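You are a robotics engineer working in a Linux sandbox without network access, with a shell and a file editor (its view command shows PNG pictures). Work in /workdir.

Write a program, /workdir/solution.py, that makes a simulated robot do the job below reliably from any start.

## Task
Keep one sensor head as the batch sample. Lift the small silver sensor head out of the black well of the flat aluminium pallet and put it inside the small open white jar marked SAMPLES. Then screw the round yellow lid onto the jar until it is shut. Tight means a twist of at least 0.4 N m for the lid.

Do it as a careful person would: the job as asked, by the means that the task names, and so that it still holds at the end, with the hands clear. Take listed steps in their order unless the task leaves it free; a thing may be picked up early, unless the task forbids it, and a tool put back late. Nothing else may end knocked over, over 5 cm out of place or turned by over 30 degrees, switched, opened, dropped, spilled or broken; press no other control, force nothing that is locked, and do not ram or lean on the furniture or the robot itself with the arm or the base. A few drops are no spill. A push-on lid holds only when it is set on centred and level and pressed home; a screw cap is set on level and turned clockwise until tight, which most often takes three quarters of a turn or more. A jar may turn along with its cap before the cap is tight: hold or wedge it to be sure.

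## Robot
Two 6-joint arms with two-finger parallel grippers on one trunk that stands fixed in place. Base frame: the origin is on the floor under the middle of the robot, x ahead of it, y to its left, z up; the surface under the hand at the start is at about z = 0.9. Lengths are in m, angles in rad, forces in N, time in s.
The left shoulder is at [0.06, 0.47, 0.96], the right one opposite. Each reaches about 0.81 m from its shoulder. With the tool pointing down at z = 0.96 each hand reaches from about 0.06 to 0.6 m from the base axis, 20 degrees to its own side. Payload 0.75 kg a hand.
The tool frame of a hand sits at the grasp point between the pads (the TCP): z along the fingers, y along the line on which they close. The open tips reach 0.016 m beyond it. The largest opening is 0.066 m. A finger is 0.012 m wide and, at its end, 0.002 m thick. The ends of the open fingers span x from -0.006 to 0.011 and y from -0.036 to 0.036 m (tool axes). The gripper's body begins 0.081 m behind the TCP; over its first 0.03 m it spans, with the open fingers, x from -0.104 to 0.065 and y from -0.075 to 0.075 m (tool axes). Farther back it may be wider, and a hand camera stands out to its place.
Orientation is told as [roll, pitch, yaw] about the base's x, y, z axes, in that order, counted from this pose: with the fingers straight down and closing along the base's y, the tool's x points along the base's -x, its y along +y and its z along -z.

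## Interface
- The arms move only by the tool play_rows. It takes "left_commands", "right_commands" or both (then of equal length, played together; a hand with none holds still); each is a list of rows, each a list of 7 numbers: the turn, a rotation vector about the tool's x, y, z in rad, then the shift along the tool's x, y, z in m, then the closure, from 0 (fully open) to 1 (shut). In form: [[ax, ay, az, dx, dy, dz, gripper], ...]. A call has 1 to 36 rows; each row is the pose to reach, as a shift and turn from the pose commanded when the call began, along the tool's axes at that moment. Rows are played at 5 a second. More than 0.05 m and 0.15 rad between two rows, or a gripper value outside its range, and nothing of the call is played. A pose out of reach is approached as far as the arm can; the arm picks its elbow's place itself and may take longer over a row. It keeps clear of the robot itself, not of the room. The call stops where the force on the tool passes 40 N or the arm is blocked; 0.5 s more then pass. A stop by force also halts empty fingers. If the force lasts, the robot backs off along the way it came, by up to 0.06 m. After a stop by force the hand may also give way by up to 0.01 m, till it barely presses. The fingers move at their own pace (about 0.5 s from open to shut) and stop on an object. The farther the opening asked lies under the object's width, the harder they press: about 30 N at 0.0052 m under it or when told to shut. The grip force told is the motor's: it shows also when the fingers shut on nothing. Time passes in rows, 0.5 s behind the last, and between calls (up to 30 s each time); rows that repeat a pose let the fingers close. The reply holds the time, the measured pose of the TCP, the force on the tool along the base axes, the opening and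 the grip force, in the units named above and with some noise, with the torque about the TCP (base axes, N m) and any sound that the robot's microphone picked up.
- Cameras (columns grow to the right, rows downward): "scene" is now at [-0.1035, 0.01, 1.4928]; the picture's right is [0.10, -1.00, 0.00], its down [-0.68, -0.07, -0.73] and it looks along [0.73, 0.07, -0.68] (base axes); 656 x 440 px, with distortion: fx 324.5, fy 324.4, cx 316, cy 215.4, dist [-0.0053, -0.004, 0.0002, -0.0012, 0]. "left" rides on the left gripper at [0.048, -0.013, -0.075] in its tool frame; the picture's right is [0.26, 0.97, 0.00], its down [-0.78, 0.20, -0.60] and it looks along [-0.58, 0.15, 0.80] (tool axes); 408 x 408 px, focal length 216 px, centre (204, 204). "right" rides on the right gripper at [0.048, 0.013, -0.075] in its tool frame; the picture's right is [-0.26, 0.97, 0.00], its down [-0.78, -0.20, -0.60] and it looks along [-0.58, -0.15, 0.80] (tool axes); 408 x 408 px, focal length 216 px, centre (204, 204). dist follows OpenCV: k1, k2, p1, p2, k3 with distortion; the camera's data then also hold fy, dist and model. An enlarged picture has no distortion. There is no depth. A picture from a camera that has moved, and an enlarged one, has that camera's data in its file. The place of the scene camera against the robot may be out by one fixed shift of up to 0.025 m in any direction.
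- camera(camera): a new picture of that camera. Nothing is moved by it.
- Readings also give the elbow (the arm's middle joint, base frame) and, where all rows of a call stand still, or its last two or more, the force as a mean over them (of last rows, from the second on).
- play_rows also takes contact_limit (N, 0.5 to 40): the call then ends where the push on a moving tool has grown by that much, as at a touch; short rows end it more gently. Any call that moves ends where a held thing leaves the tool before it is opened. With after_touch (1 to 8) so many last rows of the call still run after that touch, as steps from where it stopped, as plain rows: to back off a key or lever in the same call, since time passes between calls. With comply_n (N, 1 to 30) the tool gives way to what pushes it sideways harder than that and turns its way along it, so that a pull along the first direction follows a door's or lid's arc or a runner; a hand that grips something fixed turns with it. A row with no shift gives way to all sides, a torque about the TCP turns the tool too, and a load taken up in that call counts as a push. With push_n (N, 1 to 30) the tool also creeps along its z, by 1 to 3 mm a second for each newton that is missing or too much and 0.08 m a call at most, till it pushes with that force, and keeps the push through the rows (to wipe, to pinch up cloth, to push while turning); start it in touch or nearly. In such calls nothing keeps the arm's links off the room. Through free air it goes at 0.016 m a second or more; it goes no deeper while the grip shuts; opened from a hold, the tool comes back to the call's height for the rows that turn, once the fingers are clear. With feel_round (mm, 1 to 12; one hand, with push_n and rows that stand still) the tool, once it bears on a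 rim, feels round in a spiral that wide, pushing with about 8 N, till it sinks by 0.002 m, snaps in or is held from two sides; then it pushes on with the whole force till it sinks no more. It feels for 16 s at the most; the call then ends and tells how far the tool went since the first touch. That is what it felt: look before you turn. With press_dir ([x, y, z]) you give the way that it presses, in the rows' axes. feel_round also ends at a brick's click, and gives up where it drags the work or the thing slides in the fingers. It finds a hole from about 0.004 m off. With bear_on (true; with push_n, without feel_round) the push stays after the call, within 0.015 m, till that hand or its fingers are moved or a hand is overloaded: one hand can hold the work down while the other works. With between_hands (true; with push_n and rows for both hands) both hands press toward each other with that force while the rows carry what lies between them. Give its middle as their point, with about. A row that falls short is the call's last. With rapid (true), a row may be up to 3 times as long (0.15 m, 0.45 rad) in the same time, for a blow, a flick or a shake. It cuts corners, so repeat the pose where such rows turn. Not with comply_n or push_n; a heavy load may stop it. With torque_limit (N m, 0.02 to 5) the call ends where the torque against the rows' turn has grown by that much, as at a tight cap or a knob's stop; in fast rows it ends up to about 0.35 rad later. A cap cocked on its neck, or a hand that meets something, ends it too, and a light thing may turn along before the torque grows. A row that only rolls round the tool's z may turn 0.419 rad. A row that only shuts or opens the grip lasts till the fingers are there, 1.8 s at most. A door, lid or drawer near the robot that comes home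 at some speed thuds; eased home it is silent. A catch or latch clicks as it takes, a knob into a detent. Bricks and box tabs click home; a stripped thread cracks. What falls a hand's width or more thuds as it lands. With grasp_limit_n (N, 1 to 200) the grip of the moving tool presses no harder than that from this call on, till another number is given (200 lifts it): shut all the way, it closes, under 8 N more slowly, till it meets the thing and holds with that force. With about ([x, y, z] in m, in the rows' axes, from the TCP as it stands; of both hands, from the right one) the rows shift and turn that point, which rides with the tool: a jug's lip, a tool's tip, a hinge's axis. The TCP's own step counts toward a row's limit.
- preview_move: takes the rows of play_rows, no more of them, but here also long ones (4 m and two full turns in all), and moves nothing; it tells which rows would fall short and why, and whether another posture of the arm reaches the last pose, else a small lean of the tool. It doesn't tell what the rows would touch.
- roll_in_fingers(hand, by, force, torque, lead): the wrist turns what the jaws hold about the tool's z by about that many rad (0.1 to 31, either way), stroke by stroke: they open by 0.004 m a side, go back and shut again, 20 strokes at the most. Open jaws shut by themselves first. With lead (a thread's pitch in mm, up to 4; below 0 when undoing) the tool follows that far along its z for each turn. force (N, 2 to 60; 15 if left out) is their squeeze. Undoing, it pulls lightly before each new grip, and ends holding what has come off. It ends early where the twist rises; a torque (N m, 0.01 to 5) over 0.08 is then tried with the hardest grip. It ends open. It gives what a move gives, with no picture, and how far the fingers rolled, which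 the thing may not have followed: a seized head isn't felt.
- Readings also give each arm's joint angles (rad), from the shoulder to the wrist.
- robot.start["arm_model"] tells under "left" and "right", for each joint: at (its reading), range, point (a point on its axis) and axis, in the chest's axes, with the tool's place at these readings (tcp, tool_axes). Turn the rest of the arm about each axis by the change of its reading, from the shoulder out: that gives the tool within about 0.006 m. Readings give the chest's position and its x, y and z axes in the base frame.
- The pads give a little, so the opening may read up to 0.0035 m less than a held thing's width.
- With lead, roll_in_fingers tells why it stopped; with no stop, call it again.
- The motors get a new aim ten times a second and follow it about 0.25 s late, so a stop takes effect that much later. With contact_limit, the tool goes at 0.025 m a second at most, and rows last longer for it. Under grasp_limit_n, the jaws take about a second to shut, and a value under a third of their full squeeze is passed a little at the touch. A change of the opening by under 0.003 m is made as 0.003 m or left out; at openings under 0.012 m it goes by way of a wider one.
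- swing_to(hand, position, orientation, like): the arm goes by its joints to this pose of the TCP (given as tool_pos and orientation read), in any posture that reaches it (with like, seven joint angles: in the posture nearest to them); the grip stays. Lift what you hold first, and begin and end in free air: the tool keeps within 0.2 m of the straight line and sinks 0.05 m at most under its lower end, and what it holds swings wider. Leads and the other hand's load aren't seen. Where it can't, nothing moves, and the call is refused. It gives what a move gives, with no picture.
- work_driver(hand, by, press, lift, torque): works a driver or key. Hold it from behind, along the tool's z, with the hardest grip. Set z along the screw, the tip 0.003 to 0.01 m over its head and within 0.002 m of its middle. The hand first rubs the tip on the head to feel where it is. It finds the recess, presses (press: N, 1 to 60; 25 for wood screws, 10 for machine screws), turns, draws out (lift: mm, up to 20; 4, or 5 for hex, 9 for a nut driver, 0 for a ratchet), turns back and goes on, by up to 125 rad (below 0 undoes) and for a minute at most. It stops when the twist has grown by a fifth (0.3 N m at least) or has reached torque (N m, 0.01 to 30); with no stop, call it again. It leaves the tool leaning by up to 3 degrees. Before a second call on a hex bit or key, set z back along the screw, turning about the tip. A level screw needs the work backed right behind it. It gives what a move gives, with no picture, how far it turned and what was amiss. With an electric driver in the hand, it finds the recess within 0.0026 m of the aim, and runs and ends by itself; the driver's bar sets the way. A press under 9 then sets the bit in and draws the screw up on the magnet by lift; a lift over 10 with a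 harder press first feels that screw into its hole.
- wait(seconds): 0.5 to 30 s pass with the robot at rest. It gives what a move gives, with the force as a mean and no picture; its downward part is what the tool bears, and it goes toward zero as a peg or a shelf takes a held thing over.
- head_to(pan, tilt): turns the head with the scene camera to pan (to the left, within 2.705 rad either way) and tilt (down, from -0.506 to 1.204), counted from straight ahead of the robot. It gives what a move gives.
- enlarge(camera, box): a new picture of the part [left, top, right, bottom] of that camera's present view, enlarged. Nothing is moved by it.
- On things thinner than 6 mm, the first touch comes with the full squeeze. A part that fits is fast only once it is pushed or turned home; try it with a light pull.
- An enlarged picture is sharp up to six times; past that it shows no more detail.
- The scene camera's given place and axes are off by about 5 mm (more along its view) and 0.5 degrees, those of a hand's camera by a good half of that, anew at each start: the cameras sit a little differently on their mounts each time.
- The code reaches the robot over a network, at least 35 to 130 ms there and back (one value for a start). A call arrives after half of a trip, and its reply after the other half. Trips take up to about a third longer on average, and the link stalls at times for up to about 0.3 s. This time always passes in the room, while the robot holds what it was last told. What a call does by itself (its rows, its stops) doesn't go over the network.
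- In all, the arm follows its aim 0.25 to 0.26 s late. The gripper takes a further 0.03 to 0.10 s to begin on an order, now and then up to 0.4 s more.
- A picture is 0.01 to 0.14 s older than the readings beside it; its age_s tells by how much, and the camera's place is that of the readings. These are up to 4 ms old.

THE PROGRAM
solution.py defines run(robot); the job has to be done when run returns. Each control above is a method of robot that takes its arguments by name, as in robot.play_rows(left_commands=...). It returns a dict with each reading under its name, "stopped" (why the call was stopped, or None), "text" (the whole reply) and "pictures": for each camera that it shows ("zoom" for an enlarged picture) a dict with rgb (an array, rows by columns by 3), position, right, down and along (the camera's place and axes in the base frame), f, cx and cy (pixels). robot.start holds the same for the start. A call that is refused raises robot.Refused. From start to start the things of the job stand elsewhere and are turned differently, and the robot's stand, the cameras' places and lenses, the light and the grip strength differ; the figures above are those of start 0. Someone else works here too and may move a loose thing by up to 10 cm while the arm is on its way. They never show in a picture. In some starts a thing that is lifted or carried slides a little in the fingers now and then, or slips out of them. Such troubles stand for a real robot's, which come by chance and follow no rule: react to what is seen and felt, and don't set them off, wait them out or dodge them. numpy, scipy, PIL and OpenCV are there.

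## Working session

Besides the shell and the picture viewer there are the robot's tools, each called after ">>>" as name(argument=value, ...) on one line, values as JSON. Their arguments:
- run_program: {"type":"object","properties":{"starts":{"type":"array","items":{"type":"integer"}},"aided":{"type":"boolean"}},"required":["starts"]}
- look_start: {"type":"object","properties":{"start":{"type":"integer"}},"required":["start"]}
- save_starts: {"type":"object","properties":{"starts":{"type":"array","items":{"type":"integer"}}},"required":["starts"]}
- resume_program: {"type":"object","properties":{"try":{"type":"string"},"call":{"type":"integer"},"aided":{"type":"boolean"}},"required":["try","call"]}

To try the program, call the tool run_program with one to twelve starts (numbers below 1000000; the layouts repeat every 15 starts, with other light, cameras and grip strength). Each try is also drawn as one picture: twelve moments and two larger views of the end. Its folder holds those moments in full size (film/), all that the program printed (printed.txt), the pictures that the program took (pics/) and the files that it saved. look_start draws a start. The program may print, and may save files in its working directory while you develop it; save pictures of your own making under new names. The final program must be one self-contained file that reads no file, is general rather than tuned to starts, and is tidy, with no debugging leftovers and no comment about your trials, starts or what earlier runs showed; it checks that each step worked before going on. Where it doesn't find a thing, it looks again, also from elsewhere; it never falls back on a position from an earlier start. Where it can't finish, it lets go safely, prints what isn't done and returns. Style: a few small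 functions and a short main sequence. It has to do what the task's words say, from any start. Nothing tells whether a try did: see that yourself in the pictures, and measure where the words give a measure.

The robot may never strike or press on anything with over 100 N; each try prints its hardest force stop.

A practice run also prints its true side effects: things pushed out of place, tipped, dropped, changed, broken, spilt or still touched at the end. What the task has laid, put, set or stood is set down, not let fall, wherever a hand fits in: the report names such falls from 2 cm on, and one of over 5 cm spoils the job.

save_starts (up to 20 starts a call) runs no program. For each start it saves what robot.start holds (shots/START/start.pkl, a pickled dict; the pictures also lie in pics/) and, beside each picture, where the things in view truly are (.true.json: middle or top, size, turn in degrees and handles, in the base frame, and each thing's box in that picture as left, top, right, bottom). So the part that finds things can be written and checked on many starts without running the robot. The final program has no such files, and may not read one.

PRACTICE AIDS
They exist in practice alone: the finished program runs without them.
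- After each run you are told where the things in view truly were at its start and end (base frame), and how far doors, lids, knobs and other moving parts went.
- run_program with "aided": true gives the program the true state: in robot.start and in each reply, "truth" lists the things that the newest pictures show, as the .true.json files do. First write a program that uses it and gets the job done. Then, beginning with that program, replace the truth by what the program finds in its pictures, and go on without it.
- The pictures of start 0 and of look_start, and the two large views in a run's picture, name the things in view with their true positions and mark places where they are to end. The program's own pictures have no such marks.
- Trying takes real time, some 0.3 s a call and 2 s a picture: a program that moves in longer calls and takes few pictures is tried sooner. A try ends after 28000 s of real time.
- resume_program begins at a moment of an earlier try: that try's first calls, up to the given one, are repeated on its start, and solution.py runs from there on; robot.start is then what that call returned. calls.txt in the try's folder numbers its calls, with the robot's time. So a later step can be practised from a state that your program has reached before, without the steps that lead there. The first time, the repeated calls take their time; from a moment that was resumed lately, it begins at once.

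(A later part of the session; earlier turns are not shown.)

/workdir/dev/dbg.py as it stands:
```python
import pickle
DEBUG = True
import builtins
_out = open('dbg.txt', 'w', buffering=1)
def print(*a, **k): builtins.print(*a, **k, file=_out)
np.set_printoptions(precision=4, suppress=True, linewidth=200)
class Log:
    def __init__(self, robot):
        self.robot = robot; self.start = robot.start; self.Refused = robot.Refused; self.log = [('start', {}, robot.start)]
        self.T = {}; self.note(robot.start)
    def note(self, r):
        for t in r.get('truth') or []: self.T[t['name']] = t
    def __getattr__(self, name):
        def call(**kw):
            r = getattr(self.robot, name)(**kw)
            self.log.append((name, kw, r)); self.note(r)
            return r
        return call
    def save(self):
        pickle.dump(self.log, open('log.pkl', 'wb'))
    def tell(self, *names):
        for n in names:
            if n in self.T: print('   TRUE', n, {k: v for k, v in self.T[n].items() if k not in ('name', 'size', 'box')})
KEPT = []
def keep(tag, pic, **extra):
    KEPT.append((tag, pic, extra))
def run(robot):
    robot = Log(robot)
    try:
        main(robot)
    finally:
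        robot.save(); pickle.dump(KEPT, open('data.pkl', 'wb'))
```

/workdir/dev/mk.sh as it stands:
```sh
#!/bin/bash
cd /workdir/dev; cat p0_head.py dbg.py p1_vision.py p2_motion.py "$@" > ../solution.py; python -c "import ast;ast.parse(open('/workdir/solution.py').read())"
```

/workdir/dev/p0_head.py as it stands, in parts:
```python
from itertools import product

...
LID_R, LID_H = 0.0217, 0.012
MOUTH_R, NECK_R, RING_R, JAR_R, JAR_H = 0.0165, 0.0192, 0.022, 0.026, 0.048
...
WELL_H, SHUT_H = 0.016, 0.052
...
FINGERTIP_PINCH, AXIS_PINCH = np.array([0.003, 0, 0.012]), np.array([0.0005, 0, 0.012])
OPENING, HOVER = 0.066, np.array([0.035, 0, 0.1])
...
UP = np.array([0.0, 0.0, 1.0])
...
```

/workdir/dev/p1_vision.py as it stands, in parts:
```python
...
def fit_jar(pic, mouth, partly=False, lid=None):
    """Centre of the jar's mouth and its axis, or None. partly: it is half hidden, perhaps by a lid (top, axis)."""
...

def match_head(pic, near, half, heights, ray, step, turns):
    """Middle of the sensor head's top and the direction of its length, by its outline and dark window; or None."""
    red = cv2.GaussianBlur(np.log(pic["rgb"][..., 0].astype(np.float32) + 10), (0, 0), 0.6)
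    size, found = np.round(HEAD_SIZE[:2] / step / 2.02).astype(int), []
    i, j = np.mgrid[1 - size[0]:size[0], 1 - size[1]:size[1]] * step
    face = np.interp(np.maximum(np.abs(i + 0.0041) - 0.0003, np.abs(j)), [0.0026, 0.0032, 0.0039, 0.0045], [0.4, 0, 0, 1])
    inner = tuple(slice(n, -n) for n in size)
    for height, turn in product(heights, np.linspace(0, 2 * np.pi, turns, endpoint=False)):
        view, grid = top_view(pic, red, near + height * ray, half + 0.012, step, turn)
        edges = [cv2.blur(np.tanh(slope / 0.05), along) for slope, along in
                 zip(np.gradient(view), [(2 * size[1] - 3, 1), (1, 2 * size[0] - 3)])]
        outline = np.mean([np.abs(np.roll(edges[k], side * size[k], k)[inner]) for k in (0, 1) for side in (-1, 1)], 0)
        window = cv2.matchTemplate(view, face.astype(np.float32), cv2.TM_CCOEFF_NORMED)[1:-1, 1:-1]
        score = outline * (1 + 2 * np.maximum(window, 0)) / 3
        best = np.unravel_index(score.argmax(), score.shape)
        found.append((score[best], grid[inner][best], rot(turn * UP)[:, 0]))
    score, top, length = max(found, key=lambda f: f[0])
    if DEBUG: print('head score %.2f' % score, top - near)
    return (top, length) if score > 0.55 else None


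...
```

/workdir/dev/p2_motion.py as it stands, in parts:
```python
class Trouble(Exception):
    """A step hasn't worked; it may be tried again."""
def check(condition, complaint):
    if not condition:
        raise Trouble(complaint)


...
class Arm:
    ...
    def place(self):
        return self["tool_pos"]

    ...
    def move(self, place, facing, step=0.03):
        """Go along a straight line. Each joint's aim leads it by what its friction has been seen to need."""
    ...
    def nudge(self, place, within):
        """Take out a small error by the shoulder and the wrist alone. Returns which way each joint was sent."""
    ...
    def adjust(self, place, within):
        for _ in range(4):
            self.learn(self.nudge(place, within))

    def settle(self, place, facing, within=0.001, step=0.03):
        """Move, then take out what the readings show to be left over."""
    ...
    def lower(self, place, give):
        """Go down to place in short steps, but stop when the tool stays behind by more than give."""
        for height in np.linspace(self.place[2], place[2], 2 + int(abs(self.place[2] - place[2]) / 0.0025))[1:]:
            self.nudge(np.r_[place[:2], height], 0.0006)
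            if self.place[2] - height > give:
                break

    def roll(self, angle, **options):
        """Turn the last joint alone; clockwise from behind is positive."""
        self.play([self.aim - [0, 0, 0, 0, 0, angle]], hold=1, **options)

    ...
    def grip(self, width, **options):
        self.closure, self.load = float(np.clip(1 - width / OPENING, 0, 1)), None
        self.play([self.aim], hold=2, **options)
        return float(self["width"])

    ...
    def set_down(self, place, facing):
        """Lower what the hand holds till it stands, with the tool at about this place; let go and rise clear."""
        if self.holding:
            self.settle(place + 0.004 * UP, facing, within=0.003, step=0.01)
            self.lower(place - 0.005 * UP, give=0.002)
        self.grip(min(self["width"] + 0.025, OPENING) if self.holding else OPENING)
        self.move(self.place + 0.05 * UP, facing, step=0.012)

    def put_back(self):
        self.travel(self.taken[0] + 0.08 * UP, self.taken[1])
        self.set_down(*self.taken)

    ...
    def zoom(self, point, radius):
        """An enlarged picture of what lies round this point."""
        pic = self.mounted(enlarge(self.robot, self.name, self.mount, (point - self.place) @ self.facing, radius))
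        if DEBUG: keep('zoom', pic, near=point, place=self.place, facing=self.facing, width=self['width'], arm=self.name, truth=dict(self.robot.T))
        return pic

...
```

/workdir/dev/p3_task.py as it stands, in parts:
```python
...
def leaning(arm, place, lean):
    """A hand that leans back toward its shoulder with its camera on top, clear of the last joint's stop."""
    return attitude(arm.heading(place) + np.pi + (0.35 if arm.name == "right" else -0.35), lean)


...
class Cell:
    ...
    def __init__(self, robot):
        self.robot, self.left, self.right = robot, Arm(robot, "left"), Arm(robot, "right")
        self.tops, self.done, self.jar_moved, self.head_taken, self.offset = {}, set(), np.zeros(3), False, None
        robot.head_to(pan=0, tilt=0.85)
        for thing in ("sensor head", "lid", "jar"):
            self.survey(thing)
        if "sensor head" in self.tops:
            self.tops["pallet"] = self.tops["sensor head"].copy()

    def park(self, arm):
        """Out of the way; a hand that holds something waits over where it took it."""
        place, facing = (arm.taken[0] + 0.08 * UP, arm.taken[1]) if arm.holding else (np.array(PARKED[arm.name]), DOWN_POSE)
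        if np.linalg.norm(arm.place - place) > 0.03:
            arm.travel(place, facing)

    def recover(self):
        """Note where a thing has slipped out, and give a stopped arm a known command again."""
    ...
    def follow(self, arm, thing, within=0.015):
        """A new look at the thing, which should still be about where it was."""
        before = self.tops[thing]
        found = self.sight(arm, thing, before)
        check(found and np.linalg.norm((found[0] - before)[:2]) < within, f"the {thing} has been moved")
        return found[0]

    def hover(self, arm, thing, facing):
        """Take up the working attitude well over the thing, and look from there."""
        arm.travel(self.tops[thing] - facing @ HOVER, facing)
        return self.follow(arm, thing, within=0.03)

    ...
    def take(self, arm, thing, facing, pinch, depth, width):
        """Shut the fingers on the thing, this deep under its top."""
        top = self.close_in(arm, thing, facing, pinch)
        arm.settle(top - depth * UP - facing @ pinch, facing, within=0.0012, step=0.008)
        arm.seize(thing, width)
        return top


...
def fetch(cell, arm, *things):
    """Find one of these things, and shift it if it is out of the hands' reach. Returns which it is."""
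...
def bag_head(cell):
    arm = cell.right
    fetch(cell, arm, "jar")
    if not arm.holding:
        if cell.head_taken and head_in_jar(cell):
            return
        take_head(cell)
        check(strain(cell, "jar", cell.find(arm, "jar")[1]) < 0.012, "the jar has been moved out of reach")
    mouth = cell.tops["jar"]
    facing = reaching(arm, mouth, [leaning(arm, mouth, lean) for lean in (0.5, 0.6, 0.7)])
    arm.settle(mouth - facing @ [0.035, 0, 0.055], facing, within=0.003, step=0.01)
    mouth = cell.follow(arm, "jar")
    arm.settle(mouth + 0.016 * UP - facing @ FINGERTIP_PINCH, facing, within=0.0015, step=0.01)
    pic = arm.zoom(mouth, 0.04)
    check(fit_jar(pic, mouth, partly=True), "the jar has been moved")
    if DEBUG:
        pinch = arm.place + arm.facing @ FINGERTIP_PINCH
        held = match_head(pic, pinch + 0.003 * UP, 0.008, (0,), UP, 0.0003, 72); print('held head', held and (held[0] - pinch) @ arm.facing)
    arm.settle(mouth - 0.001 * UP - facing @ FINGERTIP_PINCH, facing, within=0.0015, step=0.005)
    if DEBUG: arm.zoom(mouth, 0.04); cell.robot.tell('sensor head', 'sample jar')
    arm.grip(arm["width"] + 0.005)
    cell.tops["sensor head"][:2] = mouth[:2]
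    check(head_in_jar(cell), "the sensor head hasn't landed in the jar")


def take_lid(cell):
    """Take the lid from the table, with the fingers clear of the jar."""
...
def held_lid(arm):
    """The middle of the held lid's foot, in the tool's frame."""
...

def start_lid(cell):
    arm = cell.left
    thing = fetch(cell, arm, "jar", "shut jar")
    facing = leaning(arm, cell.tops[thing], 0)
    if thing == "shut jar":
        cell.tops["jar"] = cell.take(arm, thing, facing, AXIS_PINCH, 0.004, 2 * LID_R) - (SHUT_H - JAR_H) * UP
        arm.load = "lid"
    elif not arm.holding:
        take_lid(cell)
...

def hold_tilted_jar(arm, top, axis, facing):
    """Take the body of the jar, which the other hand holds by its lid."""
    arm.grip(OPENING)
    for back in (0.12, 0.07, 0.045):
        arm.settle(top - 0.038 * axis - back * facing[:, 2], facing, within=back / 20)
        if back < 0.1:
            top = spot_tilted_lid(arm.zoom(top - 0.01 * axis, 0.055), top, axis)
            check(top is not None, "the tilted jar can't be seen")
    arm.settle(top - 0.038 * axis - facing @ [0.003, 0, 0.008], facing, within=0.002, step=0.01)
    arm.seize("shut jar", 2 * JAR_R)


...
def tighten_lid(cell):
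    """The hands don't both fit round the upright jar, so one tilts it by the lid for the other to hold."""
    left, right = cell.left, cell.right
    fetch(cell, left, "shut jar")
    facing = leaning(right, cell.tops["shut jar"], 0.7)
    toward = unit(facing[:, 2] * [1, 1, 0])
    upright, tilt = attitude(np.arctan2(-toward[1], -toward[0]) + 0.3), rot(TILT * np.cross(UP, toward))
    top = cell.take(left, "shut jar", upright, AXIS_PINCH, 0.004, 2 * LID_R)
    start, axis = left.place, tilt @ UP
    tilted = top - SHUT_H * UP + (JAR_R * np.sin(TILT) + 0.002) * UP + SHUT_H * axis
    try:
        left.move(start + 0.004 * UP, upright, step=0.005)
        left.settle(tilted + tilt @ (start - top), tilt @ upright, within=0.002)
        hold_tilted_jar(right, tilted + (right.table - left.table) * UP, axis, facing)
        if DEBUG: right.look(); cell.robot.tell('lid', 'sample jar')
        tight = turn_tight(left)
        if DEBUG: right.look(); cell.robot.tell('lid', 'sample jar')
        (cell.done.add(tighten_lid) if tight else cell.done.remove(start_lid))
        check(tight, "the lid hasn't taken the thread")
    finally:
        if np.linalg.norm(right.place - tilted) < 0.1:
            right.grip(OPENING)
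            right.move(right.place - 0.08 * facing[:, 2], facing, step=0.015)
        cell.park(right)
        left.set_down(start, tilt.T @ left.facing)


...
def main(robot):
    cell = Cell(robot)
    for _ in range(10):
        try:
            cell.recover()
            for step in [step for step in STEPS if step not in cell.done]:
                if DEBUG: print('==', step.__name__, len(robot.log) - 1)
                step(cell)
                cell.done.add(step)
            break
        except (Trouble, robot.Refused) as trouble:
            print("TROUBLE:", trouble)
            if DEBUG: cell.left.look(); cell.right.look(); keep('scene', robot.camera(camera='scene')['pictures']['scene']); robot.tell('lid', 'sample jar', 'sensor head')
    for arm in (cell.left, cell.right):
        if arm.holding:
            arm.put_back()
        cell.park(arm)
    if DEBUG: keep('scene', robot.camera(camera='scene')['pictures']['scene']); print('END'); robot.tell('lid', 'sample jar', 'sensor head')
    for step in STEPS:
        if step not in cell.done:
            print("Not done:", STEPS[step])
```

```bash
cd /workdir/dev; python - <<'E'
s=open('p3_task.py').read()
a=s.index('def start_lid'); b=s.index('def hold_tilted_jar')
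s=s[:a]+'''def under_lid(arm, mouth, foot):
    """The jar's mouth by what shows of its ring under the held lid, or None."""
    lid = arm.place + arm.facing @ (foot - [0, 0, LID_H]), -arm.facing[:, 2]
    found = fit_jar(arm.zoom(mouth, 0.04), mouth, partly=True, lid=lid)
    if DEBUG: print('off', found and lid[0] - found[0])
    return found and found[0]


def centre_lid(arm, mouth, foot):
    """Bring this point of the tool just over the mouth. Returns where the mouth was last seen."""
    arm.settle(mouth + 0.012 * UP - arm.facing @ foot, leaning(arm, mouth, 0), within=0.0015, step=0.01)
    for look in range(5):
        mouth = under_lid(arm, mouth, foot)
        check(mouth is not None, "the jar has been moved")
        aim = mouth + 0.0045 * UP - arm.facing @ foot
        if not look:
            arm.lower(aim, give=0.005)
        elif np.linalg.norm((aim - arm.place)[:2]) < 0.0006:
            break
        arm.adjust(np.r_[aim[:2], arm.place[2]], 0.0005)
    return mouth


def seat_lid(arm, mouth, foot):
    """Press the lid onto the neck. In doubt, lift it a little: a seated lid takes the jar with it."""
    seat = mouth - 0.013 * UP - arm.facing @ foot
    arm.lower(seat, give=0.008)
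    sunk = mouth[2] - (arm.place + arm.facing @ foot)[2]
    if DEBUG: print('sunk %.4f' % sunk); arm.look(); arm.robot.tell('lid', 'sample jar')
    if sunk < 0.0055:
        arm.settle(seat + 0.021 * UP, arm.facing, within=0.003, step=0.005)
        check(under_lid(arm, mouth, foot) is None, "the lid doesn't go onto the neck")
        arm.lower(seat, give=0.005)


def start_lid(cell):
    arm = cell.left
    thing = fetch(cell, arm, "jar", "shut jar")
    facing = leaning(arm, cell.tops[thing], 0)
    if thing == "shut jar":
        cell.tops["jar"] = cell.take(arm, thing, facing, AXIS_PINCH, 0.004, 2 * LID_R) - (SHUT_H - JAR_H) * UP
        arm.load = "lid"
    elif not arm.holding:
        take_lid(cell)
    mouth = cell.hover(arm, "jar", facing)
    arm.settle(mouth - facing @ [0.035, 0, 0.05], facing, within=0.003, step=0.01)
    mouth, foot = cell.follow(arm, "jar"), held_lid(arm) + next(cell.asides)
    mouth = centre_lid(arm, mouth, foot)
    seat_lid(arm, mouth, foot)
    cell.done.add(start_lid)
    cell.tops["shut jar"] = np.r_[mouth[:2], arm.table + SHUT_H]
    try:
        arm.roll(3.2)
        arm.nudge(arm.place + 0.001 * UP, 0.0005)
    finally:
        arm.grip(OPENING)
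    arm.move(arm.place + 0.035 * UP, arm.facing, step=0.01)
    if DEBUG: arm.look(); cell.robot.tell('lid', 'sample jar')


'''+s[b:]
s=s.replace("""        robot.head_to(pan=0, tilt=0.85)
""","""        self.asides = cycle(0.0008 * np.array([[0, 0, 0], [1, 0, 0], [-1, 0, 0], [0, 1, 0], [0, -1, 0]]))
        robot.head_to(pan=0, tilt=0.85)
""")
a=s.index("    pic = arm.zoom(mouth, 0.04)\n    check(fit_jar(pic, mouth, partly=True)"); b=s.index("    if DEBUG: arm.zoom(mouth, 0.04); cell.robot.tell('sensor head'")
s=s[:a]+'''    pic, pinch = arm.zoom(mouth, 0.04), arm.place + arm.facing @ FINGERTIP_PINCH
    check(fit_jar(pic, mouth, partly=True), "the jar has been moved")
    held = match_head(pic, pinch + 0.002 * UP, 0.008, (0,), UP, 0.0003, 72, least=0.4)
    slid = (held[0] - pinch) @ held[1] * held[1] if held else 0
    if DEBUG: print('held head', held and (held[0] - pinch) @ arm.facing)
    arm.lower(mouth - 0.001 * UP - slid - (pinch - arm.place), give=0.004)
'''+s[b:]
s=s.replace("""        (cell.done.add(tighten_lid) if tight else cell.done.remove(start_lid))
        check(tight, "the lid hasn't taken the thread")
""","""        if not tight:
            cell.done.remove(start_lid)
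            raise Trouble("the lid hasn't taken the thread")
        cell.done.add(tighten_lid)
""")
open('p3_task.py','w').write(s)
s=open('p1_vision.py').read()
s=s.replace("def match_head(pic, near, half, heights, ray, step, turns):","def match_head(pic, near, half, heights, ray, step, turns, least=0.55):").replace("return (top, length) if score > 0.55 else None","return (top, length) if score > least else None")
open('p1_vision.py','w').write(s)
s=open('p2_motion.py').read()
s=s.replace("self.nudge(np.r_[place[:2], height], 0.0006)","self.nudge(np.r_[place[:2], height], 0.0009)")
open('p2_motion.py','w').write(s)
s=open('p0_head.py').read()
s=s.replace("from itertools import product","from itertools import cycle, product")
open('p0_head.py','w').write(s)
E
grep -h 'held head' ../runs/01[5-9]_*/dbg.txt ../runs/020*/dbg.txt -B1 | grep -v '^--' | paste - - | cut -c1-120; ./mk.sh p3_task.py
```

```text
head score 0.68 [-0.0003  0.0001  0.    ]	held head [ 0.0014 -0.0003 -0.0026]
head score 0.75 [-0.0006  0.0001  0.    ]	held head [ 0.0014 -0.0006 -0.0026]
head score 0.74 [0.0003 0.0015 0.    ]	held head [ 0.0028 -0.     -0.0019]
head score 0.82 [-0.001  -0.0023  0.    ]	held head [-0.0006 -0.0007 -0.0038]
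head score 0.45 [0.0007 0.0005 0.    ]	held head None
head score 0.71 [-0.0003 -0.0007  0.    ]	held head [ 0.0008 -0.0002 -0.003 ]
head score 0.73 [-0.0004  0.0006  0.    ]	held head [ 0.0019 -0.0005 -0.0024]
head score 0.70 [-0.0002 -0.0001  0.    ]	held head [ 0.0013 -0.0002 -0.0027]
```

```bash
cd /workdir/dev; python - <<'E'
s=open('p2_motion.py').read()
s=s.replace("""        if self.holding:
            self.settle(place + 0.004 * UP, facing, within=0.003, step=0.01)
            self.lower(place - 0.005 * UP, give=0.002)
""","""        if self.holding:
            with suppress(Trouble):
                self.settle(place + 0.004 * UP, facing, within=0.003, step=0.01)
                self.lower(place - 0.005 * UP, give=0.002)
""")
open('p2_motion.py','w').write(s)
s=open('p0_head.py').read()
s=s.replace("from itertools import","from contextlib import suppress\nfrom itertools import")
open('p0_head.py','w').write(s)
s=open('p3_task.py').read()
s=s.replace("""    for arm in (cell.left, cell.right):
        if arm.holding:
            arm.put_back()
        cell.park(arm)
""","""    for arm in (cell.left, cell.right) * 2:
        with suppress(Trouble, robot.Refused):
            cell.recover()
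            if arm.holding:
                arm.put_back()
            cell.park(arm)
""").replace("for _ in range(10):\n        try:","for _ in range(14):\n        try:")
open('p3_task.py','w').write(s)
E
./mk.sh p3_task.py
```

```text
(no output)
```

>>> run_program(starts=[19,17,30,31,32,33,34,35], aided=true)

```text
start 19: the program ran to its end; ended at 602 s after 768 calls; force stops 1, the hardest at 40 N; side effects: sample jar was pushed out of place; picture: runs/022_start19/film.png
truly, at the start (base frame, m): sensor head middle [0.52, -0.14, 0.921], turned -90.0 degrees; sample jar middle [0.389, 0.06, 0.924], turned -154.0 degrees; lid middle [0.46, 0.1, 0.906], turned -90.0 degrees; conveyor pallet middle [0.52, -0.14, 0.912], turned -90.0 degrees; red emergency stop button middle [0.598, 0.245, 0.965], slid to 0.0 (shut 0.0, open 0.006); blue reset button middle [0.603, 0.325, 0.95], slid to -0.0 (shut 0.0, open 0.003); main switch middle [0.657, 0.235, 0.954], turned to 90.0 degrees (shut 0.0, open 90.0)
truly, at the end (base frame, m): sample jar middle [0.46, 0.1, 0.924], turned 131.0 degrees; lid middle [0.46, 0.1, 0.948], turned -90.0 degrees; black camera button middle [0.603, 0.375, 0.95], slid to -0.0 (shut 0.0, open 0.003); blue reset button middle [0.603, 0.325, 0.95], slid to -0.0 (shut 0.0, open 0.003); red emergency stop button middle [0.598, 0.245, 0.965], slid to 0.0 (shut 0.0, open 0.006); green glue button middle [0.603, 0.475, 0.95], slid to -0.0 (shut 0.0, open 0.003); transfer switch middle [0.657, 0.355, 0.954], turned to 0.0 degrees (shut 0.0, open 70.0); conveyor pallet middle [0.52, -0.14, 0.912], turned -90.0 degrees; glue dose dial middle [0.657, 0.415, 0.954], turned to 55.0 degrees (shut 0.0, open 110.0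); conveyor switch middle [0.657, 0.295, 0.954], turned to 0.0 degrees (shut 0.0, open 70.0); shuttle switch middle [0.657, 0.475, 0.954], turned to 0.0 degrees (shut 0.0, open 70.0); main switch middle [0.657, 0.235, 0.954], turned to 90.0 degrees (shut 0.0, open 90.0)
truly, parts that move: red emergency stop button slides from 0 (shut) to 6 (open) mm: 0 at the start, 0 to 0 on the way, 0 at the end; blue reset button slides from 0 (shut) to 3 (open) mm: -0 at the start, -0 to -0 on the way, -0 at the end; main switch turns from 0 (shut) to 90 (open) degrees: 90 at the start, 90 to 90 on the way, 90 at the end; black camera button slides from 0 (shut) to 3 (open) mm: -0 at the start, -0 to -0 on the way, -0 at the end; white gauge button slides from 0 (shut) to 3 (open) mm: -0 at the start, -0 to -0 on the way, -0 at the end; green glue button slides from 0 (shut) to 3 (open) mm: -0 at the start, -0 to -0 on the way, -0 at the end; transfer switch turns from 0 (shut) to 70 (open) degrees: 0 at the start, 0 to 0 on the way, 0 at the end; conveyor switch turns from 0 (shut) to 70 (open) degrees: 0 at the start, 0 to 0 on the way, 0 at the end

start 17: the program ran to its end; ended at 556 s after 547 calls; force stops 0; side effects: none; picture: runs/022_start17/film.png
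truly, at the start (base frame, m): sensor head middle [0.47, -0.04, 0.921], turned -90.0 degrees; sample jar middle [0.321, 0.133, 0.924], turned -148.0 degrees; lid middle [0.41, 0.2, 0.906], turned -90.0 degrees; red emergency stop button middle [0.548, 0.345, 0.965], slid to 0.0 (shut 0.0, open 0.006); blue reset button middle [0.553, 0.425, 0.95], slid to -0.0 (shut 0.0, open 0.003); conveyor pallet middle [0.47, -0.04, 0.912], turned -90.0 degrees; main switch middle [0.607, 0.335, 0.954], turned to 90.0 degrees (shut 0.0, open 90.0); conveyor switch middle [0.607, 0.395, 0.954], turned to 0.0 degrees (shut 0.0, open 70.0)
truly, at the end (base frame, m): sensor head middle [0.47, -0.04, 0.921], turned -90.0 degrees; sample jar middle [0.311, 0.233, 0.924], turned -147.0 degrees; lid middle [0.41, 0.2, 0.906], turned -90.0 degrees; red emergency stop button middle [0.548, 0.345, 0.965], slid to 0.0 (shut 0.0, open 0.006); blue reset button middle [0.553, 0.425, 0.95], slid to -0.0 (shut 0.0, open 0.003); black camera button middle [0.553, 0.475, 0.95], slid to -0.0 (shut 0.0, open 0.003); white gauge button middle [0.553, 0.525, 0.95], slid to -0.0 (shut 0.0, open 0.003); main switch middle [0.607, 0.335, 0.954], turned to 90.0 degrees (shut 0.0, open 90.0); conveyor switch middle [0.607, 0.395, 0.954], turned to 0.0 degrees (shut 0.0, open 70.0); transfer switch middle [0.607, 0.455, 0.954], turned to 0.0 degrees (shut 0.0, open 70.0); green glue button middle [0.553, 0.575, 0.95], slid to -0.0 (shut 0.0, open 0.003); glue dose dial middle [0.607, 0.515, 0.954], turned to 55.0 degrees (shut 0.0, open 110.0); shuttle switch middle [0.607, 0.575, 0.954], turned to 0.0 degrees (shut 0.0, open 70.0); conveyor pallet middle [0.47, -0.04, 0.912], turned -90.0 degrees
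truly, parts that move: red emergency stop button slides from 0 (shut) to 6 (open) mm: 0 at the start, 0 to 0 on the way, 0 at the end; blue reset button slides from 0 (shut) to 3 (open) mm: -0 at the start, -0 to -0 on the way, -0 at the end; main switch turns from 0 (shut) to 90 (open) degrees: 90 at the start, 90 to 90 on the way, 90 at the end; conveyor switch turns from 0 (shut) to 70 (open) degrees: 0 at the start, 0 to 0 on the way, 0 at the end; white gauge button slides from 0 (shut) to 3 (open) mm: -0 at the start, -0 to -0 on the way, -0 at the end; transfer switch turns from 0 (shut) to 70 (open) degrees: 0 at the start, 0 to 0 on the way, 0 at the end; green glue button slides from 0 (shut) to 3 (open) mm: -0 at the start, -0 to -0 on the way, -0 at the end; shuttle switch turns from 0 (shut) to 70 (open) degrees: 0 at the start, 0 to 0 on the way, 0 at the end

start 30: the program ran to its end; ended at 799 s after 616 calls; force stops 0; side effects: none; picture: runs/022_start30/film.png
truly, at the start (base frame, m): sensor head middle [0.47, -0.09, 0.921], turned -90.0 degrees; sample jar middle [0.406, 0.063, 0.924], turned -39.0 degrees; lid middle [0.41, 0.15, 0.906], turned -90.0 degrees; conveyor pallet middle [0.47, -0.09, 0.912], turned -90.0 degrees; red emergency stop button middle [0.548, 0.295, 0.965], slid to 0.0 (shut 0.0, open 0.006); blue reset button middle [0.553, 0.375, 0.95], slid to -0.0 (shut 0.0, open 0.003); main switch middle [0.607, 0.285, 0.954], turned to 90.0 degrees (shut 0.0, open 90.0); conveyor switch middle [0.607, 0.345, 0.954], turned to 0.0 degrees (shut 0.0, open 70.0); black camera button middle [0.553, 0.425, 0.95], slid to -0.0 (shut 0.0, open 0.003); top right drawer middle [0.427, -0.018, 0.748],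 slid to 0.0 (shut 0.0, open 0.36); transfer switch middle [0.607, 0.405, 0.954], turned to 0.0 degrees (shut 0.0, open 70.0); white gauge button middle [0.553, 0.475, 0.95], slid to -0.0 (shut 0.0, open 0.003); cure time dial middle [0.72, 0.13, 1.019], turned to 0.0 degrees (shut 0.0, open 110.0)
truly, at the end (base frame, m): sensor head middle [0.47, -0.09, 0.921], turned -90.0 degrees; sample jar middle [0.406, 0.063, 0.924], turned -39.0 degrees; red emergency stop button middle [0.548, 0.295, 0.965], slid to 0.0 (shut 0.0, open 0.006); blue reset button middle [0.553, 0.375, 0.95], slid to -0.0 (shut 0.0, open 0.003); lid middle [0.41, 0.15, 0.906], turned -90.0 degrees; black camera button middle [0.553, 0.425, 0.95], slid to -0.0 (shut 0.0, open 0.003); white gauge button middle [0.553, 0.475, 0.95], slid to -0.0 (shut 0.0, open 0.003); conveyor switch middle [0.607, 0.345, 0.954], turned to 0.0 degrees (shut 0.0, open 70.0); transfer switch middle [0.607, 0.405, 0.954], turned to 0.0 degrees (shut 0.0, open 70.0); main switch middle [0.607, 0.285, 0.954], turned to 90.0 degrees (shut 0.0, open 90.0); glue dose dial middle [0.607, 0.465, 0.954], turned to 55.0 degrees (shut 0.0, open 110.0); conveyor pallet middle [0.47, -0.09, 0.912], turned -90.0 degrees
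truly, parts that move: red emergency stop button slides from 0 (shut) to 6 (open) mm: 0 at the start, 0 to 0 on the way, 0 at the end; blue reset button slides from 0 (shut) to 3 (open) mm: -0 at the start, -0 to -0 on the way, -0 at the end; main switch turns from 0 (shut) to 90 (open) degrees: 90 at the start, 90 to 90 on the way, 90 at the end; conveyor switch turns from 0 (shut) to 70 (open) degrees: 0 at the start, 0 to 0 on the way, 0 at the end; black camera button slides from 0 (shut) to 3 (open) mm: -0 at the start, -0 to -0 on the way, -0 at the end; top right drawer slides from 0 (shut) to 360 (open) mm: 0 at the start, 0 to 0 on the way, 0 at the end; transfer switch turns from 0 (shut) to 70 (open) degrees: 0 at the start, 0 to 0 on the way, 0 at the end; white gauge button slides from 0 (shut) to 3 (open) mm: -0 at the start, -0 to -0 on the way, -0 at the end

start 31: the program ran to its end; ended at 331 s after 274 calls; force stops 0; side effects: none; picture: runs/022_start31/film.png
truly, at the start (base frame, m): sensor head middle [0.47, -0.14, 0.921], turned -90.0 degrees; sample jar middle [0.379, 0.007, 0.924], turned 18.0 degrees; lid middle [0.41, 0.1, 0.906], turned -90.0 degrees; conveyor pallet middle [0.47, -0.14, 0.912], turned -90.0 degrees; red emergency stop button middle [0.548, 0.245, 0.965], slid to 0.0 (shut 0.0, open 0.006); main switch middle [0.607, 0.235, 0.954], turned to 90.0 degrees (shut 0.0, open 90.0); blue reset button middle [0.553, 0.325, 0.95], slid to -0.0 (shut 0.0, open 0.003); top right drawer middle [0.427, -0.068, 0.748], slid to 0.0 (shut 0.0, open 0.36); conveyor switch middle [0.607, 0.295, 0.954], turned to 0.0 degrees (shut 0.0, open 70.0); black camera button middle [0.553, 0.375, 0.95], slid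 to -0.0 (shut 0.0, open 0.003)
truly, at the end (base frame, m): sample jar middle [0.322, -0.042, 0.924], turned -65.0 degrees; black camera button middle [0.553, 0.375, 0.95], slid to -0.0 (shut 0.0, open 0.003); blue reset button middle [0.553, 0.325, 0.95], slid to -0.0 (shut 0.0, open 0.003); white gauge button middle [0.553, 0.425, 0.95], slid to -0.0 (shut 0.0, open 0.003); red emergency stop button middle [0.548, 0.245, 0.965], slid to 0.0 (shut 0.0, open 0.006); green glue button middle [0.553, 0.475, 0.95], slid to -0.0 (shut 0.0, open 0.003); transfer switch middle [0.607, 0.355, 0.954], turned to 0.0 degrees (shut 0.0, open 70.0); conveyor pallet middle [0.47, -0.14, 0.912], turned -90.0 degrees; glue dose dial middle [0.607, 0.415, 0.954], turned to 55.0 degrees (shut 0.0, open 110.0); conveyor switch middle [0.607, 0.295, 0.954], turned to 0.0 degrees (shut 0.0, open 70.0); lid middle [0.322, -0.042, 0.946], turned -22.0 degrees; shuttle switch middle [0.607, 0.475, 0.954], turned to 0.0 degrees (shut 0.0, open 70.0); main switch middle [0.607, 0.235, 0.954], turned to 90.0 degrees (shut 0.0, open 90.0)
truly, parts that move: red emergency stop button slides from 0 (shut) to 6 (open) mm: 0 at the start, 0 to 0 on the way, 0 at the end; main switch turns from 0 (shut) to 90 (open) degrees: 90 at the start, 90 to 90 on the way, 90 at the end; blue reset button slides from 0 (shut) to 3 (open) mm: -0 at the start, -0 to -0 on the way, -0 at the end; top right drawer slides from 0 (shut) to 360 (open) mm: 0 at the start, 0 to 0 on the way, 0 at the end; conveyor switch turns from 0 (shut) to 70 (open) degrees: 0 at the start, 0 to 0 on the way, 0 at the end; black camera button slides from 0 (shut) to 3 (open) mm: -0 at the start, -0 to -0 on the way, -0 at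 the end; white gauge button slides from 0 (shut) to 3 (open) mm: -0 at the start, -0 to -0 on the way, -0 at the end; green glue button slides from 0 (shut) to 3 (open) mm: -0 at the start, -0 to -0 on the way, -0 at the end

start 32: the program ran to its end; ended at 574 s after 485 calls; force stops 0; side effects: none; picture: runs/022_start32/film.png
truly, at the start (base frame, m): sensor head middle [0.47, -0.04, 0.921], turned -90.0 degrees; sample jar middle [0.321, 0.133, 0.924], turned -148.0 degrees; lid middle [0.41, 0.2, 0.906], turned -90.0 degrees; red emergency stop button middle [0.548, 0.345, 0.965], slid to 0.0 (shut 0.0, open 0.006); blue reset button middle [0.553, 0.425, 0.95], slid to -0.0 (shut 0.0, open 0.003); main switch middle [0.607, 0.335, 0.954], turned to 90.0 degrees (shut 0.0, open 90.0); conveyor switch middle [0.607, 0.395, 0.954], turned to 0.0 degrees (shut 0.0, open 70.0); transfer switch middle [0.607, 0.455, 0.954], turned to 0.0 degrees (shut 0.0, open 70.0); white gauge button middle [0.553, 0.525, 0.95], slid to -0.0 (shut 0.0, open 0.003); conveyor pallet middle [0.47, -0.04, 0.912], turned -90.0 degrees; glue dose dial middle [0.607, 0.515, 0.954], turned to 55.0 degrees (shut 0.0, open 110.0); cure time dial middle [0.72, 0.18, 1.019], turned to 0.0 degrees (shut 0.0, open 110.0); green glue button middle [0.553, 0.575, 0.95], slid to -0.0 (shut 0.0, open 0.003)
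truly, at the end (base frame, m): sample jar middle [0.322, 0.132, 0.924], turned -148.0 degrees; lid middle [0.41, 0.2, 0.906], turned -90.0 degrees; red emergency stop button middle [0.548, 0.345, 0.965], slid to 0.0 (shut 0.0, open 0.006); blue reset button middle [0.553, 0.425, 0.95], slid to -0.0 (shut 0.0, open 0.003); black camera button middle [0.553, 0.475, 0.95], slid to -0.0 (shut 0.0, open 0.003); white gauge button middle [0.553, 0.525, 0.95], slid to -0.0 (shut 0.0, open 0.003); main switch middle [0.607, 0.335, 0.954], turned to 90.0 degrees (shut 0.0, open 90.0); conveyor switch middle [0.607, 0.395, 0.954], turned to 0.0 degrees (shut 0.0, open 70.0); transfer switch middle [0.607, 0.455, 0.954], turned to 0.0 degrees (shut 0.0, open 70.0); green glue button middle [0.553, 0.575, 0.95], slid to -0.0 (shut 0.0, open 0.003); glue dose dial middle [0.607, 0.515, 0.954], turned to 55.0 degrees (shut 0.0, open 110.0); barrel end cap middle [0.325, 0.233, 0.738], turned -90.0 degrees; glue barrel middle [0.384, 0.233, 0.737], turned -90.0 degrees; shuttle switch middle [0.607, 0.575, 0.954], turned to 0.0 degrees (shut 0.0, open 70.0); barrel end cap middle [0.325, 0.163, 0.738], turned -90.0 degrees; glue barrel middle [0.384, 0.163, 0.737], turned -90.0 degrees
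truly, parts that move: red emergency stop button slides from 0 (shut) to 6 (open) mm: 0 at the start, 0 to 0 on the way, 0 at the end; blue reset button slides from 0 (shut) to 3 (open) mm: -0 at the start, -0 to -0 on the way, -0 at the end; main switch turns from 0 (shut) to 90 (open) degrees: 90 at the start, 90 to 90 on the way, 90 at the end; conveyor switch turns from 0 (shut) to 70 (open) degrees: 0 at the start, 0 to 0 on the way, 0 at the end; transfer switch turns from 0 (shut) to 70 (open) degrees: 0 at the start, 0 to 0 on the way, 0 at the end; white gauge button slides from 0 (shut) to 3 (open) mm: -0 at the start, -0 to -0 on the way, -0 at the end; glue dose dial turns from 0 (shut) to 110 (open) degrees: 55 at the start, 55 to 55 on the way, 55 at the end; cure time dial turns from 0 (shut) to 110 (open) degrees: 0 at the start, 0 to 0 on the way, 0 at the end

start 33: the program ran to its end; ended at 659 s after 601 calls; force stops 0; side effects: none; picture: runs/022_start33/film.png
truly, at the start (base frame, m): sensor head middle [0.47, -0.09, 0.921], turned -90.0 degrees; sample jar middle [0.433, 0.075, 0.924], turned 91.0 degrees; lid middle [0.41, 0.15, 0.906], turned -90.0 degrees; conveyor pallet middle [0.47, -0.09, 0.912], turned -90.0 degrees; red emergency stop button middle [0.548, 0.295, 0.965], slid to 0.0 (shut 0.0, open 0.006); blue reset button middle [0.553, 0.375, 0.95], slid to -0.0 (shut 0.0, open 0.003); main switch middle [0.607, 0.285, 0.954], turned to 90.0 degrees (shut 0.0, open 90.0); conveyor switch middle [0.607, 0.345, 0.954], turned to 0.0 degrees (shut 0.0, open 70.0); black camera button middle [0.553, 0.425, 0.95], slid to -0.0 (shut 0.0, open 0.003); top right drawer middle [0.427, -0.018, 0.748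], slid to 0.0 (shut 0.0, open 0.36); transfer switch middle [0.607, 0.405, 0.954], turned to 0.0 degrees (shut 0.0, open 70.0); white gauge button middle [0.553, 0.475, 0.95], slid to -0.0 (shut 0.0, open 0.003); cure time dial middle [0.72, 0.13, 1.019], turned to 0.0 degrees (shut 0.0, open 110.0)
truly, at the end (base frame, m): sample jar middle [0.381, 0.068, 0.924], turned 92.0 degrees; red emergency stop button middle [0.548, 0.295, 0.965], slid to 0.0 (shut 0.0, open 0.006); blue reset button middle [0.553, 0.375, 0.95], slid to -0.0 (shut 0.0, open 0.003); lid middle [0.41, 0.15, 0.906], turned -90.0 degrees; black camera button middle [0.553, 0.425, 0.95], slid to -0.0 (shut 0.0, open 0.003); white gauge button middle [0.553, 0.475, 0.95], slid to -0.0 (shut 0.0, open 0.003); conveyor switch middle [0.607, 0.345, 0.954], turned to 0.0 degrees (shut 0.0, open 70.0); transfer switch middle [0.607, 0.405, 0.954], turned to 0.0 degrees (shut 0.0, open 70.0); main switch middle [0.607, 0.285, 0.954], turned to 90.0 degrees (shut 0.0, open 90.0); glue dose dial middle [0.607, 0.465, 0.954], turned to 55.0 degrees (shut 0.0, open 110.0); conveyor pallet middle [0.47, -0.09, 0.912], turned -90.0 degrees
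truly, parts that move: red emergency stop button slides from 0 (shut) to 6 (open) mm: 0 at the start, 0 to 0 on the way, 0 at the end; blue reset button slides from 0 (shut) to 3 (open) mm: -0 at the start, -0 to -0 on the way, -0 at the end; main switch turns from 0 (shut) to 90 (open) degrees: 90 at the start, 90 to 90 on the way, 90 at the end; conveyor switch turns from 0 (shut) to 70 (open) degrees: 0 at the start, 0 to 0 on the way, 0 at the end; black camera button slides from 0 (shut) to 3 (open) mm: -0 at the start, -0 to -0 on the way, -0 at the end; top right drawer slides from 0 (shut) to 360 (open) mm: 0 at the start, 0 to 0 on the way, 0 at the end; transfer switch turns from 0 (shut) to 70 (open) degrees: 0 at the start, 0 to 0 on the way, 0 at the end; white gauge button slides from 0 (shut) to 3 (open) mm: -0 at the start, -0 to -0 on the way, -0 at the end

start 34: the program ran to its end; ended at 613 s after 621 calls; force stops 0; side effects: none; picture: runs/022_start34/film.png
truly, at the start (base frame, m): sensor head middle [0.52, -0.14, 0.921], turned -90.0 degrees; sample jar middle [0.389, 0.06, 0.924], turned -154.0 degrees; lid middle [0.46, 0.1, 0.906], turned -90.0 degrees; red emergency stop button middle [0.598, 0.245, 0.965], slid to 0.0 (shut 0.0, open 0.006)
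truly, at the end (base frame, m): sample jar middle [0.385, 0.065, 0.924], turned 140.0 degrees; lid middle [0.385, 0.065, 0.946], turned 20.0 degrees; blue reset button middle [0.603, 0.325, 0.95], slid to -0.0 (shut 0.0, open 0.003); red emergency stop button middle [0.598, 0.245, 0.965], slid to 0.0 (shut 0.0, open 0.006); conveyor pallet middle [0.519, -0.14, 0.912], turned -90.0 degrees; transfer switch middle [0.657, 0.355, 0.954], turned to 0.0 degrees (shut 0.0, open 70.0); glue dose dial middle [0.657, 0.415, 0.954], turned to 55.0 degrees (shut 0.0, open 110.0); conveyor switch middle [0.657, 0.295, 0.954], turned to 0.0 degrees (shut 0.0, open 70.0); shuttle switch middle [0.657, 0.475, 0.954], turned to 0.0 degrees (shut 0.0, open 70.0); main switch middle [0.657, 0.235, 0.954], turned to 90.0 degrees (shut 0.0, open 90.0)
truly, parts that move: red emergency stop button slides from 0 (shut) to 6 (open) mm: 0 at the start, 0 to 0 on the way, 0 at the end; black camera button slides from 0 (shut) to 3 (open) mm: -0 at the start, -0 to -0 on the way, -0 at the end; blue reset button slides from 0 (shut) to 3 (open) mm: -0 at the start, -0 to -0 on the way, -0 at the end; transfer switch turns from 0 (shut) to 70 (open) degrees: 0 at the start, 0 to 0 on the way, 0 at the end; conveyor switch turns from 0 (shut) to 70 (open) degrees: 0 at the start, 0 to 0 on the way, 0 at the end; glue dose dial turns from 0 (shut) to 110 (open) degrees: 55 at the start, 55 to 55 on the way, 55 at the end; main switch turns from 0 (shut) to 90 (open) degrees: 90 at the start, 90 to 90 on the way, 90 at the end; shuttle switch turns from 0 (shut) to 70 (open) degrees: 0 at the start, 0 to 0 on the way, 0 at the end

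start 35: the program ran to its end; ended at 679 s after 735 calls; force stops 0; side effects: sample jar tipped; sample jar was pushed out of place; stop button was changed; picture: runs/022_start35/film.png
truly, at the start (base frame, m): sensor head middle [0.47, -0.09, 0.921], turned -90.0 degrees; sample jar middle [0.334, 0.095, 0.924], turned -176.0 degrees; lid middle [0.41, 0.15, 0.906], turned -90.0 degrees; conveyor pallet middle [0.47, -0.09, 0.912], turned -90.0 degrees; red emergency stop button middle [0.548, 0.295, 0.965], slid to 0.0 (shut 0.0, open 0.006); blue reset button middle [0.553, 0.375, 0.95], slid to -0.0 (shut 0.0, open 0.003); main switch middle [0.607, 0.285, 0.954], turned to 90.0 degrees (shut 0.0, open 90.0); black camera button middle [0.553, 0.425, 0.95], slid to -0.0 (shut 0.0, open 0.003); conveyor switch middle [0.607, 0.345, 0.954], turned to 0.0 degrees (shut 0.0, open 70.0); top right drawer middle [0.427, -0.018, 0.748], slid to 0.0 (shut 0.0, open 0.36); white gauge button middle [0.553, 0.475, 0.95], slid to -0.0 (shut 0.0, open 0.003); transfer switch middle [0.607, 0.405, 0.954], turned to 0.0 degrees (shut 0.0, open 70.0)
truly, at the end (base frame, m): sample jar middle [0.389, 0.134, 0.924], turned 128.0 degrees; lid middle [0.407, 0.149, 0.922], turned -45.0 degrees; red emergency stop button middle [0.548, 0.295, 0.959], slid to 0.006 (shut 0.0, open 0.006); blue reset button middle [0.553, 0.375, 0.95], slid to -0.0 (shut 0.0, open 0.003); black camera button middle [0.553, 0.425, 0.95], slid to -0.0 (shut 0.0, open 0.003); white gauge button middle [0.553, 0.475, 0.95], slid to -0.0 (shut 0.0, open 0.003); conveyor switch middle [0.607, 0.345, 0.954], turned to 0.0 degrees (shut 0.0, open 70.0); transfer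 switch middle [0.607, 0.405, 0.954], turned to 0.0 degrees (shut 0.0, open 70.0); main switch middle [0.607, 0.285, 0.954], turned to 90.0 degrees (shut 0.0, open 90.0); glue dose dial middle [0.607, 0.465, 0.954], turned to 55.0 degrees (shut 0.0, open 110.0); conveyor pallet middle [0.47, -0.09, 0.912], turned -90.0 degrees; barrel end cap middle [0.325, 0.183, 0.738], turned -90.0 degrees; glue barrel middle [0.384, 0.183, 0.737], turned -90.0 degrees
truly, parts that move: red emergency stop button slides from 0 (shut) to 6 (open) mm: 0 at the start, 0 to 6 on the way, 6 at the end; blue reset button slides from 0 (shut) to 3 (open) mm: -0 at the start, -0 to -0 on the way, -0 at the end; main switch turns from 0 (shut) to 90 (open) degrees: 90 at the start, 90 to 90 on the way, 90 at the end; black camera button slides from 0 (shut) to 3 (open) mm: -0 at the start, -0 to -0 on the way, -0 at the end; conveyor switch turns from 0 (shut) to 70 (open) degrees: 0 at the start, 0 to 0 on the way, 0 at the end; top right drawer slides from 0 (shut) to 360 (open) mm: 0 at the start, 0 to 0 on the way, 0 at the end; white gauge button slides from 0 (shut) to 3 (open) mm: -0 at the start, -0 to -0 on the way, -0 at the end; transfer switch turns from 0 (shut) to 70 (open) degrees: 0 at the start, 0 to 0 on the way, 0 at the end
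```

```bash
cd /workdir; cat > dev/sum.sh <<'E'
#!/bin/bash
# sum.sh NNN : brief account of each try of a run
for d in /workdir/runs/$1_*; do echo "--- $(basename $d)"; grep -E '^(TROUBLE|STOP|Not done|shift|sunk|twist final)' $d/dbg.txt | sed 's/  */ /g; s/\[ /[/g; s/ \]/]/g; s/\([0-9]\.[0-9]\{4\}\)[0-9]*/\1/g; s/^TROUBLE: the/!/' | cut -c1-90 | uniq -c | sed 's/^ *1 //; s/^ *//' | paste -sd'|' ; tail -4 $d/printed.txt 2>/dev/null | cut -c1-200; done
E
dev/sum.sh 022; for s in 17 30 32 33; do echo $s; grep -E '^tip' runs/022_start$s/dbg.txt | head -8 | sed 's/\(\.[0-9][0-9]\)[0-9]*$/\1/' | paste -sd' '; done
```

```text
--- 022_start17
14 ! jar can't be found|Not done: the sensor head isn't in the jar|Not done: the lid isn't on the jar|Not done: the lid isn't tight|Not done: the jar doesn't stand in its place
--- 022_start19
! sensor head has been moved|sunk 0.0042|! lid doesn't go onto the neck|12 ! jar can't be found|STOP left t: 591.3|Not done: the lid isn't on the jar|Not done: the lid isn't tight|Not done: the jar doesn't stand in its place
--- 022_start30
shift jar [-0.025 0.005 0.] left|! jar can't be found|shift jar [-0.025 0.01 0.] left|! jar can't be found|shift jar [-0.025 0.005 0.] left|! jar can't be found|shift jar [-0.025 0.005 0.] left|! jar can't be found|shift jar [-0.025 0.01 0.] left|! jar can't be found|shift jar [-0.025 0.005 0.] left|! jar can't be found|shift jar [-0.025 0.005 0.] left|! jar can't be found|shift jar [-0.025 0.005 0.] left|! jar can't be found|shift jar [-0.025 0.005 0.] left|! jar can't be found|shift jar [-0.025 0.005 0.] left|! jar can't be found|shift jar [-0.025 0.005 0.] left|! jar can't be found|shift jar [-0.025 0.005 0.] left|! jar can't be found|shift jar [-0.025 0.005 0.] left|! jar can't be found|shift jar [-0.025 0.005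 0.] left|! jar can't be found|Not done: the sensor head isn't in the jar|Not done: the lid isn't on the jar|Not done: the lid isn't tight|Not done: the jar doesn't stand in its place
--- 022_start31
shift jar [-0.03 0.03 0.] left|! jar has been moved|shift jar [0. 0.07 0.] right|sunk 0.0045|twist final 0.79 lag 0.055|shift shut jar [-0.0005 -0.0705 -0.] right
--- 022_start32
5 ! jar has been moved|! sensor head hasn't landed in the jar|8 ! sensor head can't be found|Not done: the sensor head isn't in the jar|Not done: the lid isn't on the jar|Not done: the lid isn't tight|Not done: the jar doesn't stand in its place
--- 022_start33
shift jar [-0.045 -0.005 0.] left|14 ! jar can't be found|Not done: the lid isn't on the jar|Not done: the lid isn't tight|Not done: the jar doesn't stand in its place
--- 022_start34
8 ! jar can't be found|sunk 0.0058|twist final 0.68 lag 0.049
--- 022_start35
! jar has been moved|sunk 0.0052|! lid doesn't go onto the neck|2 ! jar can't be found|shift jar [-0.085 -0.2 0.] left|2 ! jar can't be found|shift jar [-0.2 -0.18 0.] left|! fingers have missed the jar|7 ! jar can't be found|Not done: the lid isn't on the jar|Not done: the lid isn't tight|Not done: the jar doesn't stand in its place
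17
tip -1 [ 0.0013 -0.0024] 0.97 tip 1 [ 0.0008 -0.0014] 1.0 tip -1 [ 0.0002 -0.0027] 0.79 tip 1 [0.0007 0.0012] 1.0 tip -1 [ 0.0002 -0.0029] 0.66 tip -1 [-0.0001 -0.003 ] 0.79 tip -1 [-0.0013 -0.0028] 0.35 tip -1 [ 0.0031 -0.0001] 0.43
30
tip -1 [-0.0005 -0.0036] 1.0 tip 1 [-0.0011  0.0006] 0.77 tip -1 [-0.0027 -0.0015] 0.95 tip 1 [-0.0025  0.0018] 1.0 tip 1 [-0.0011  0.0003] 0.79 tip 1 [-0.0011  0.0004] 0.77 tip 1 [-0.0012  0.0004] 0.77 tip 1 [-0.0012  0.0004] 0.75
32
tip -1 [ 0.0017 -0.0007] 1.0 tip 1 [ 0.0016 -0.0008] 1.0 tip -1 [0.0007 0.001 ] 1.0 tip 1 [0.0013 0.0003] 0.89
33
tip -1 [ 0.0008 -0.0028] 1.0 tip 1 [0.0007 0.0022] 0.75 tip -1 [0.0006 0.0001] 1.0 tip 1 [ 0.0011 -0.0006] 0.91 tip 1 [0.0005 0.0023] 0.75 tip 1 [0.0005 0.0023] 0.75 tip 1 [0.0005 0.0022] 0.75 tip 1 [0.0005 0.0023] 0.75
```

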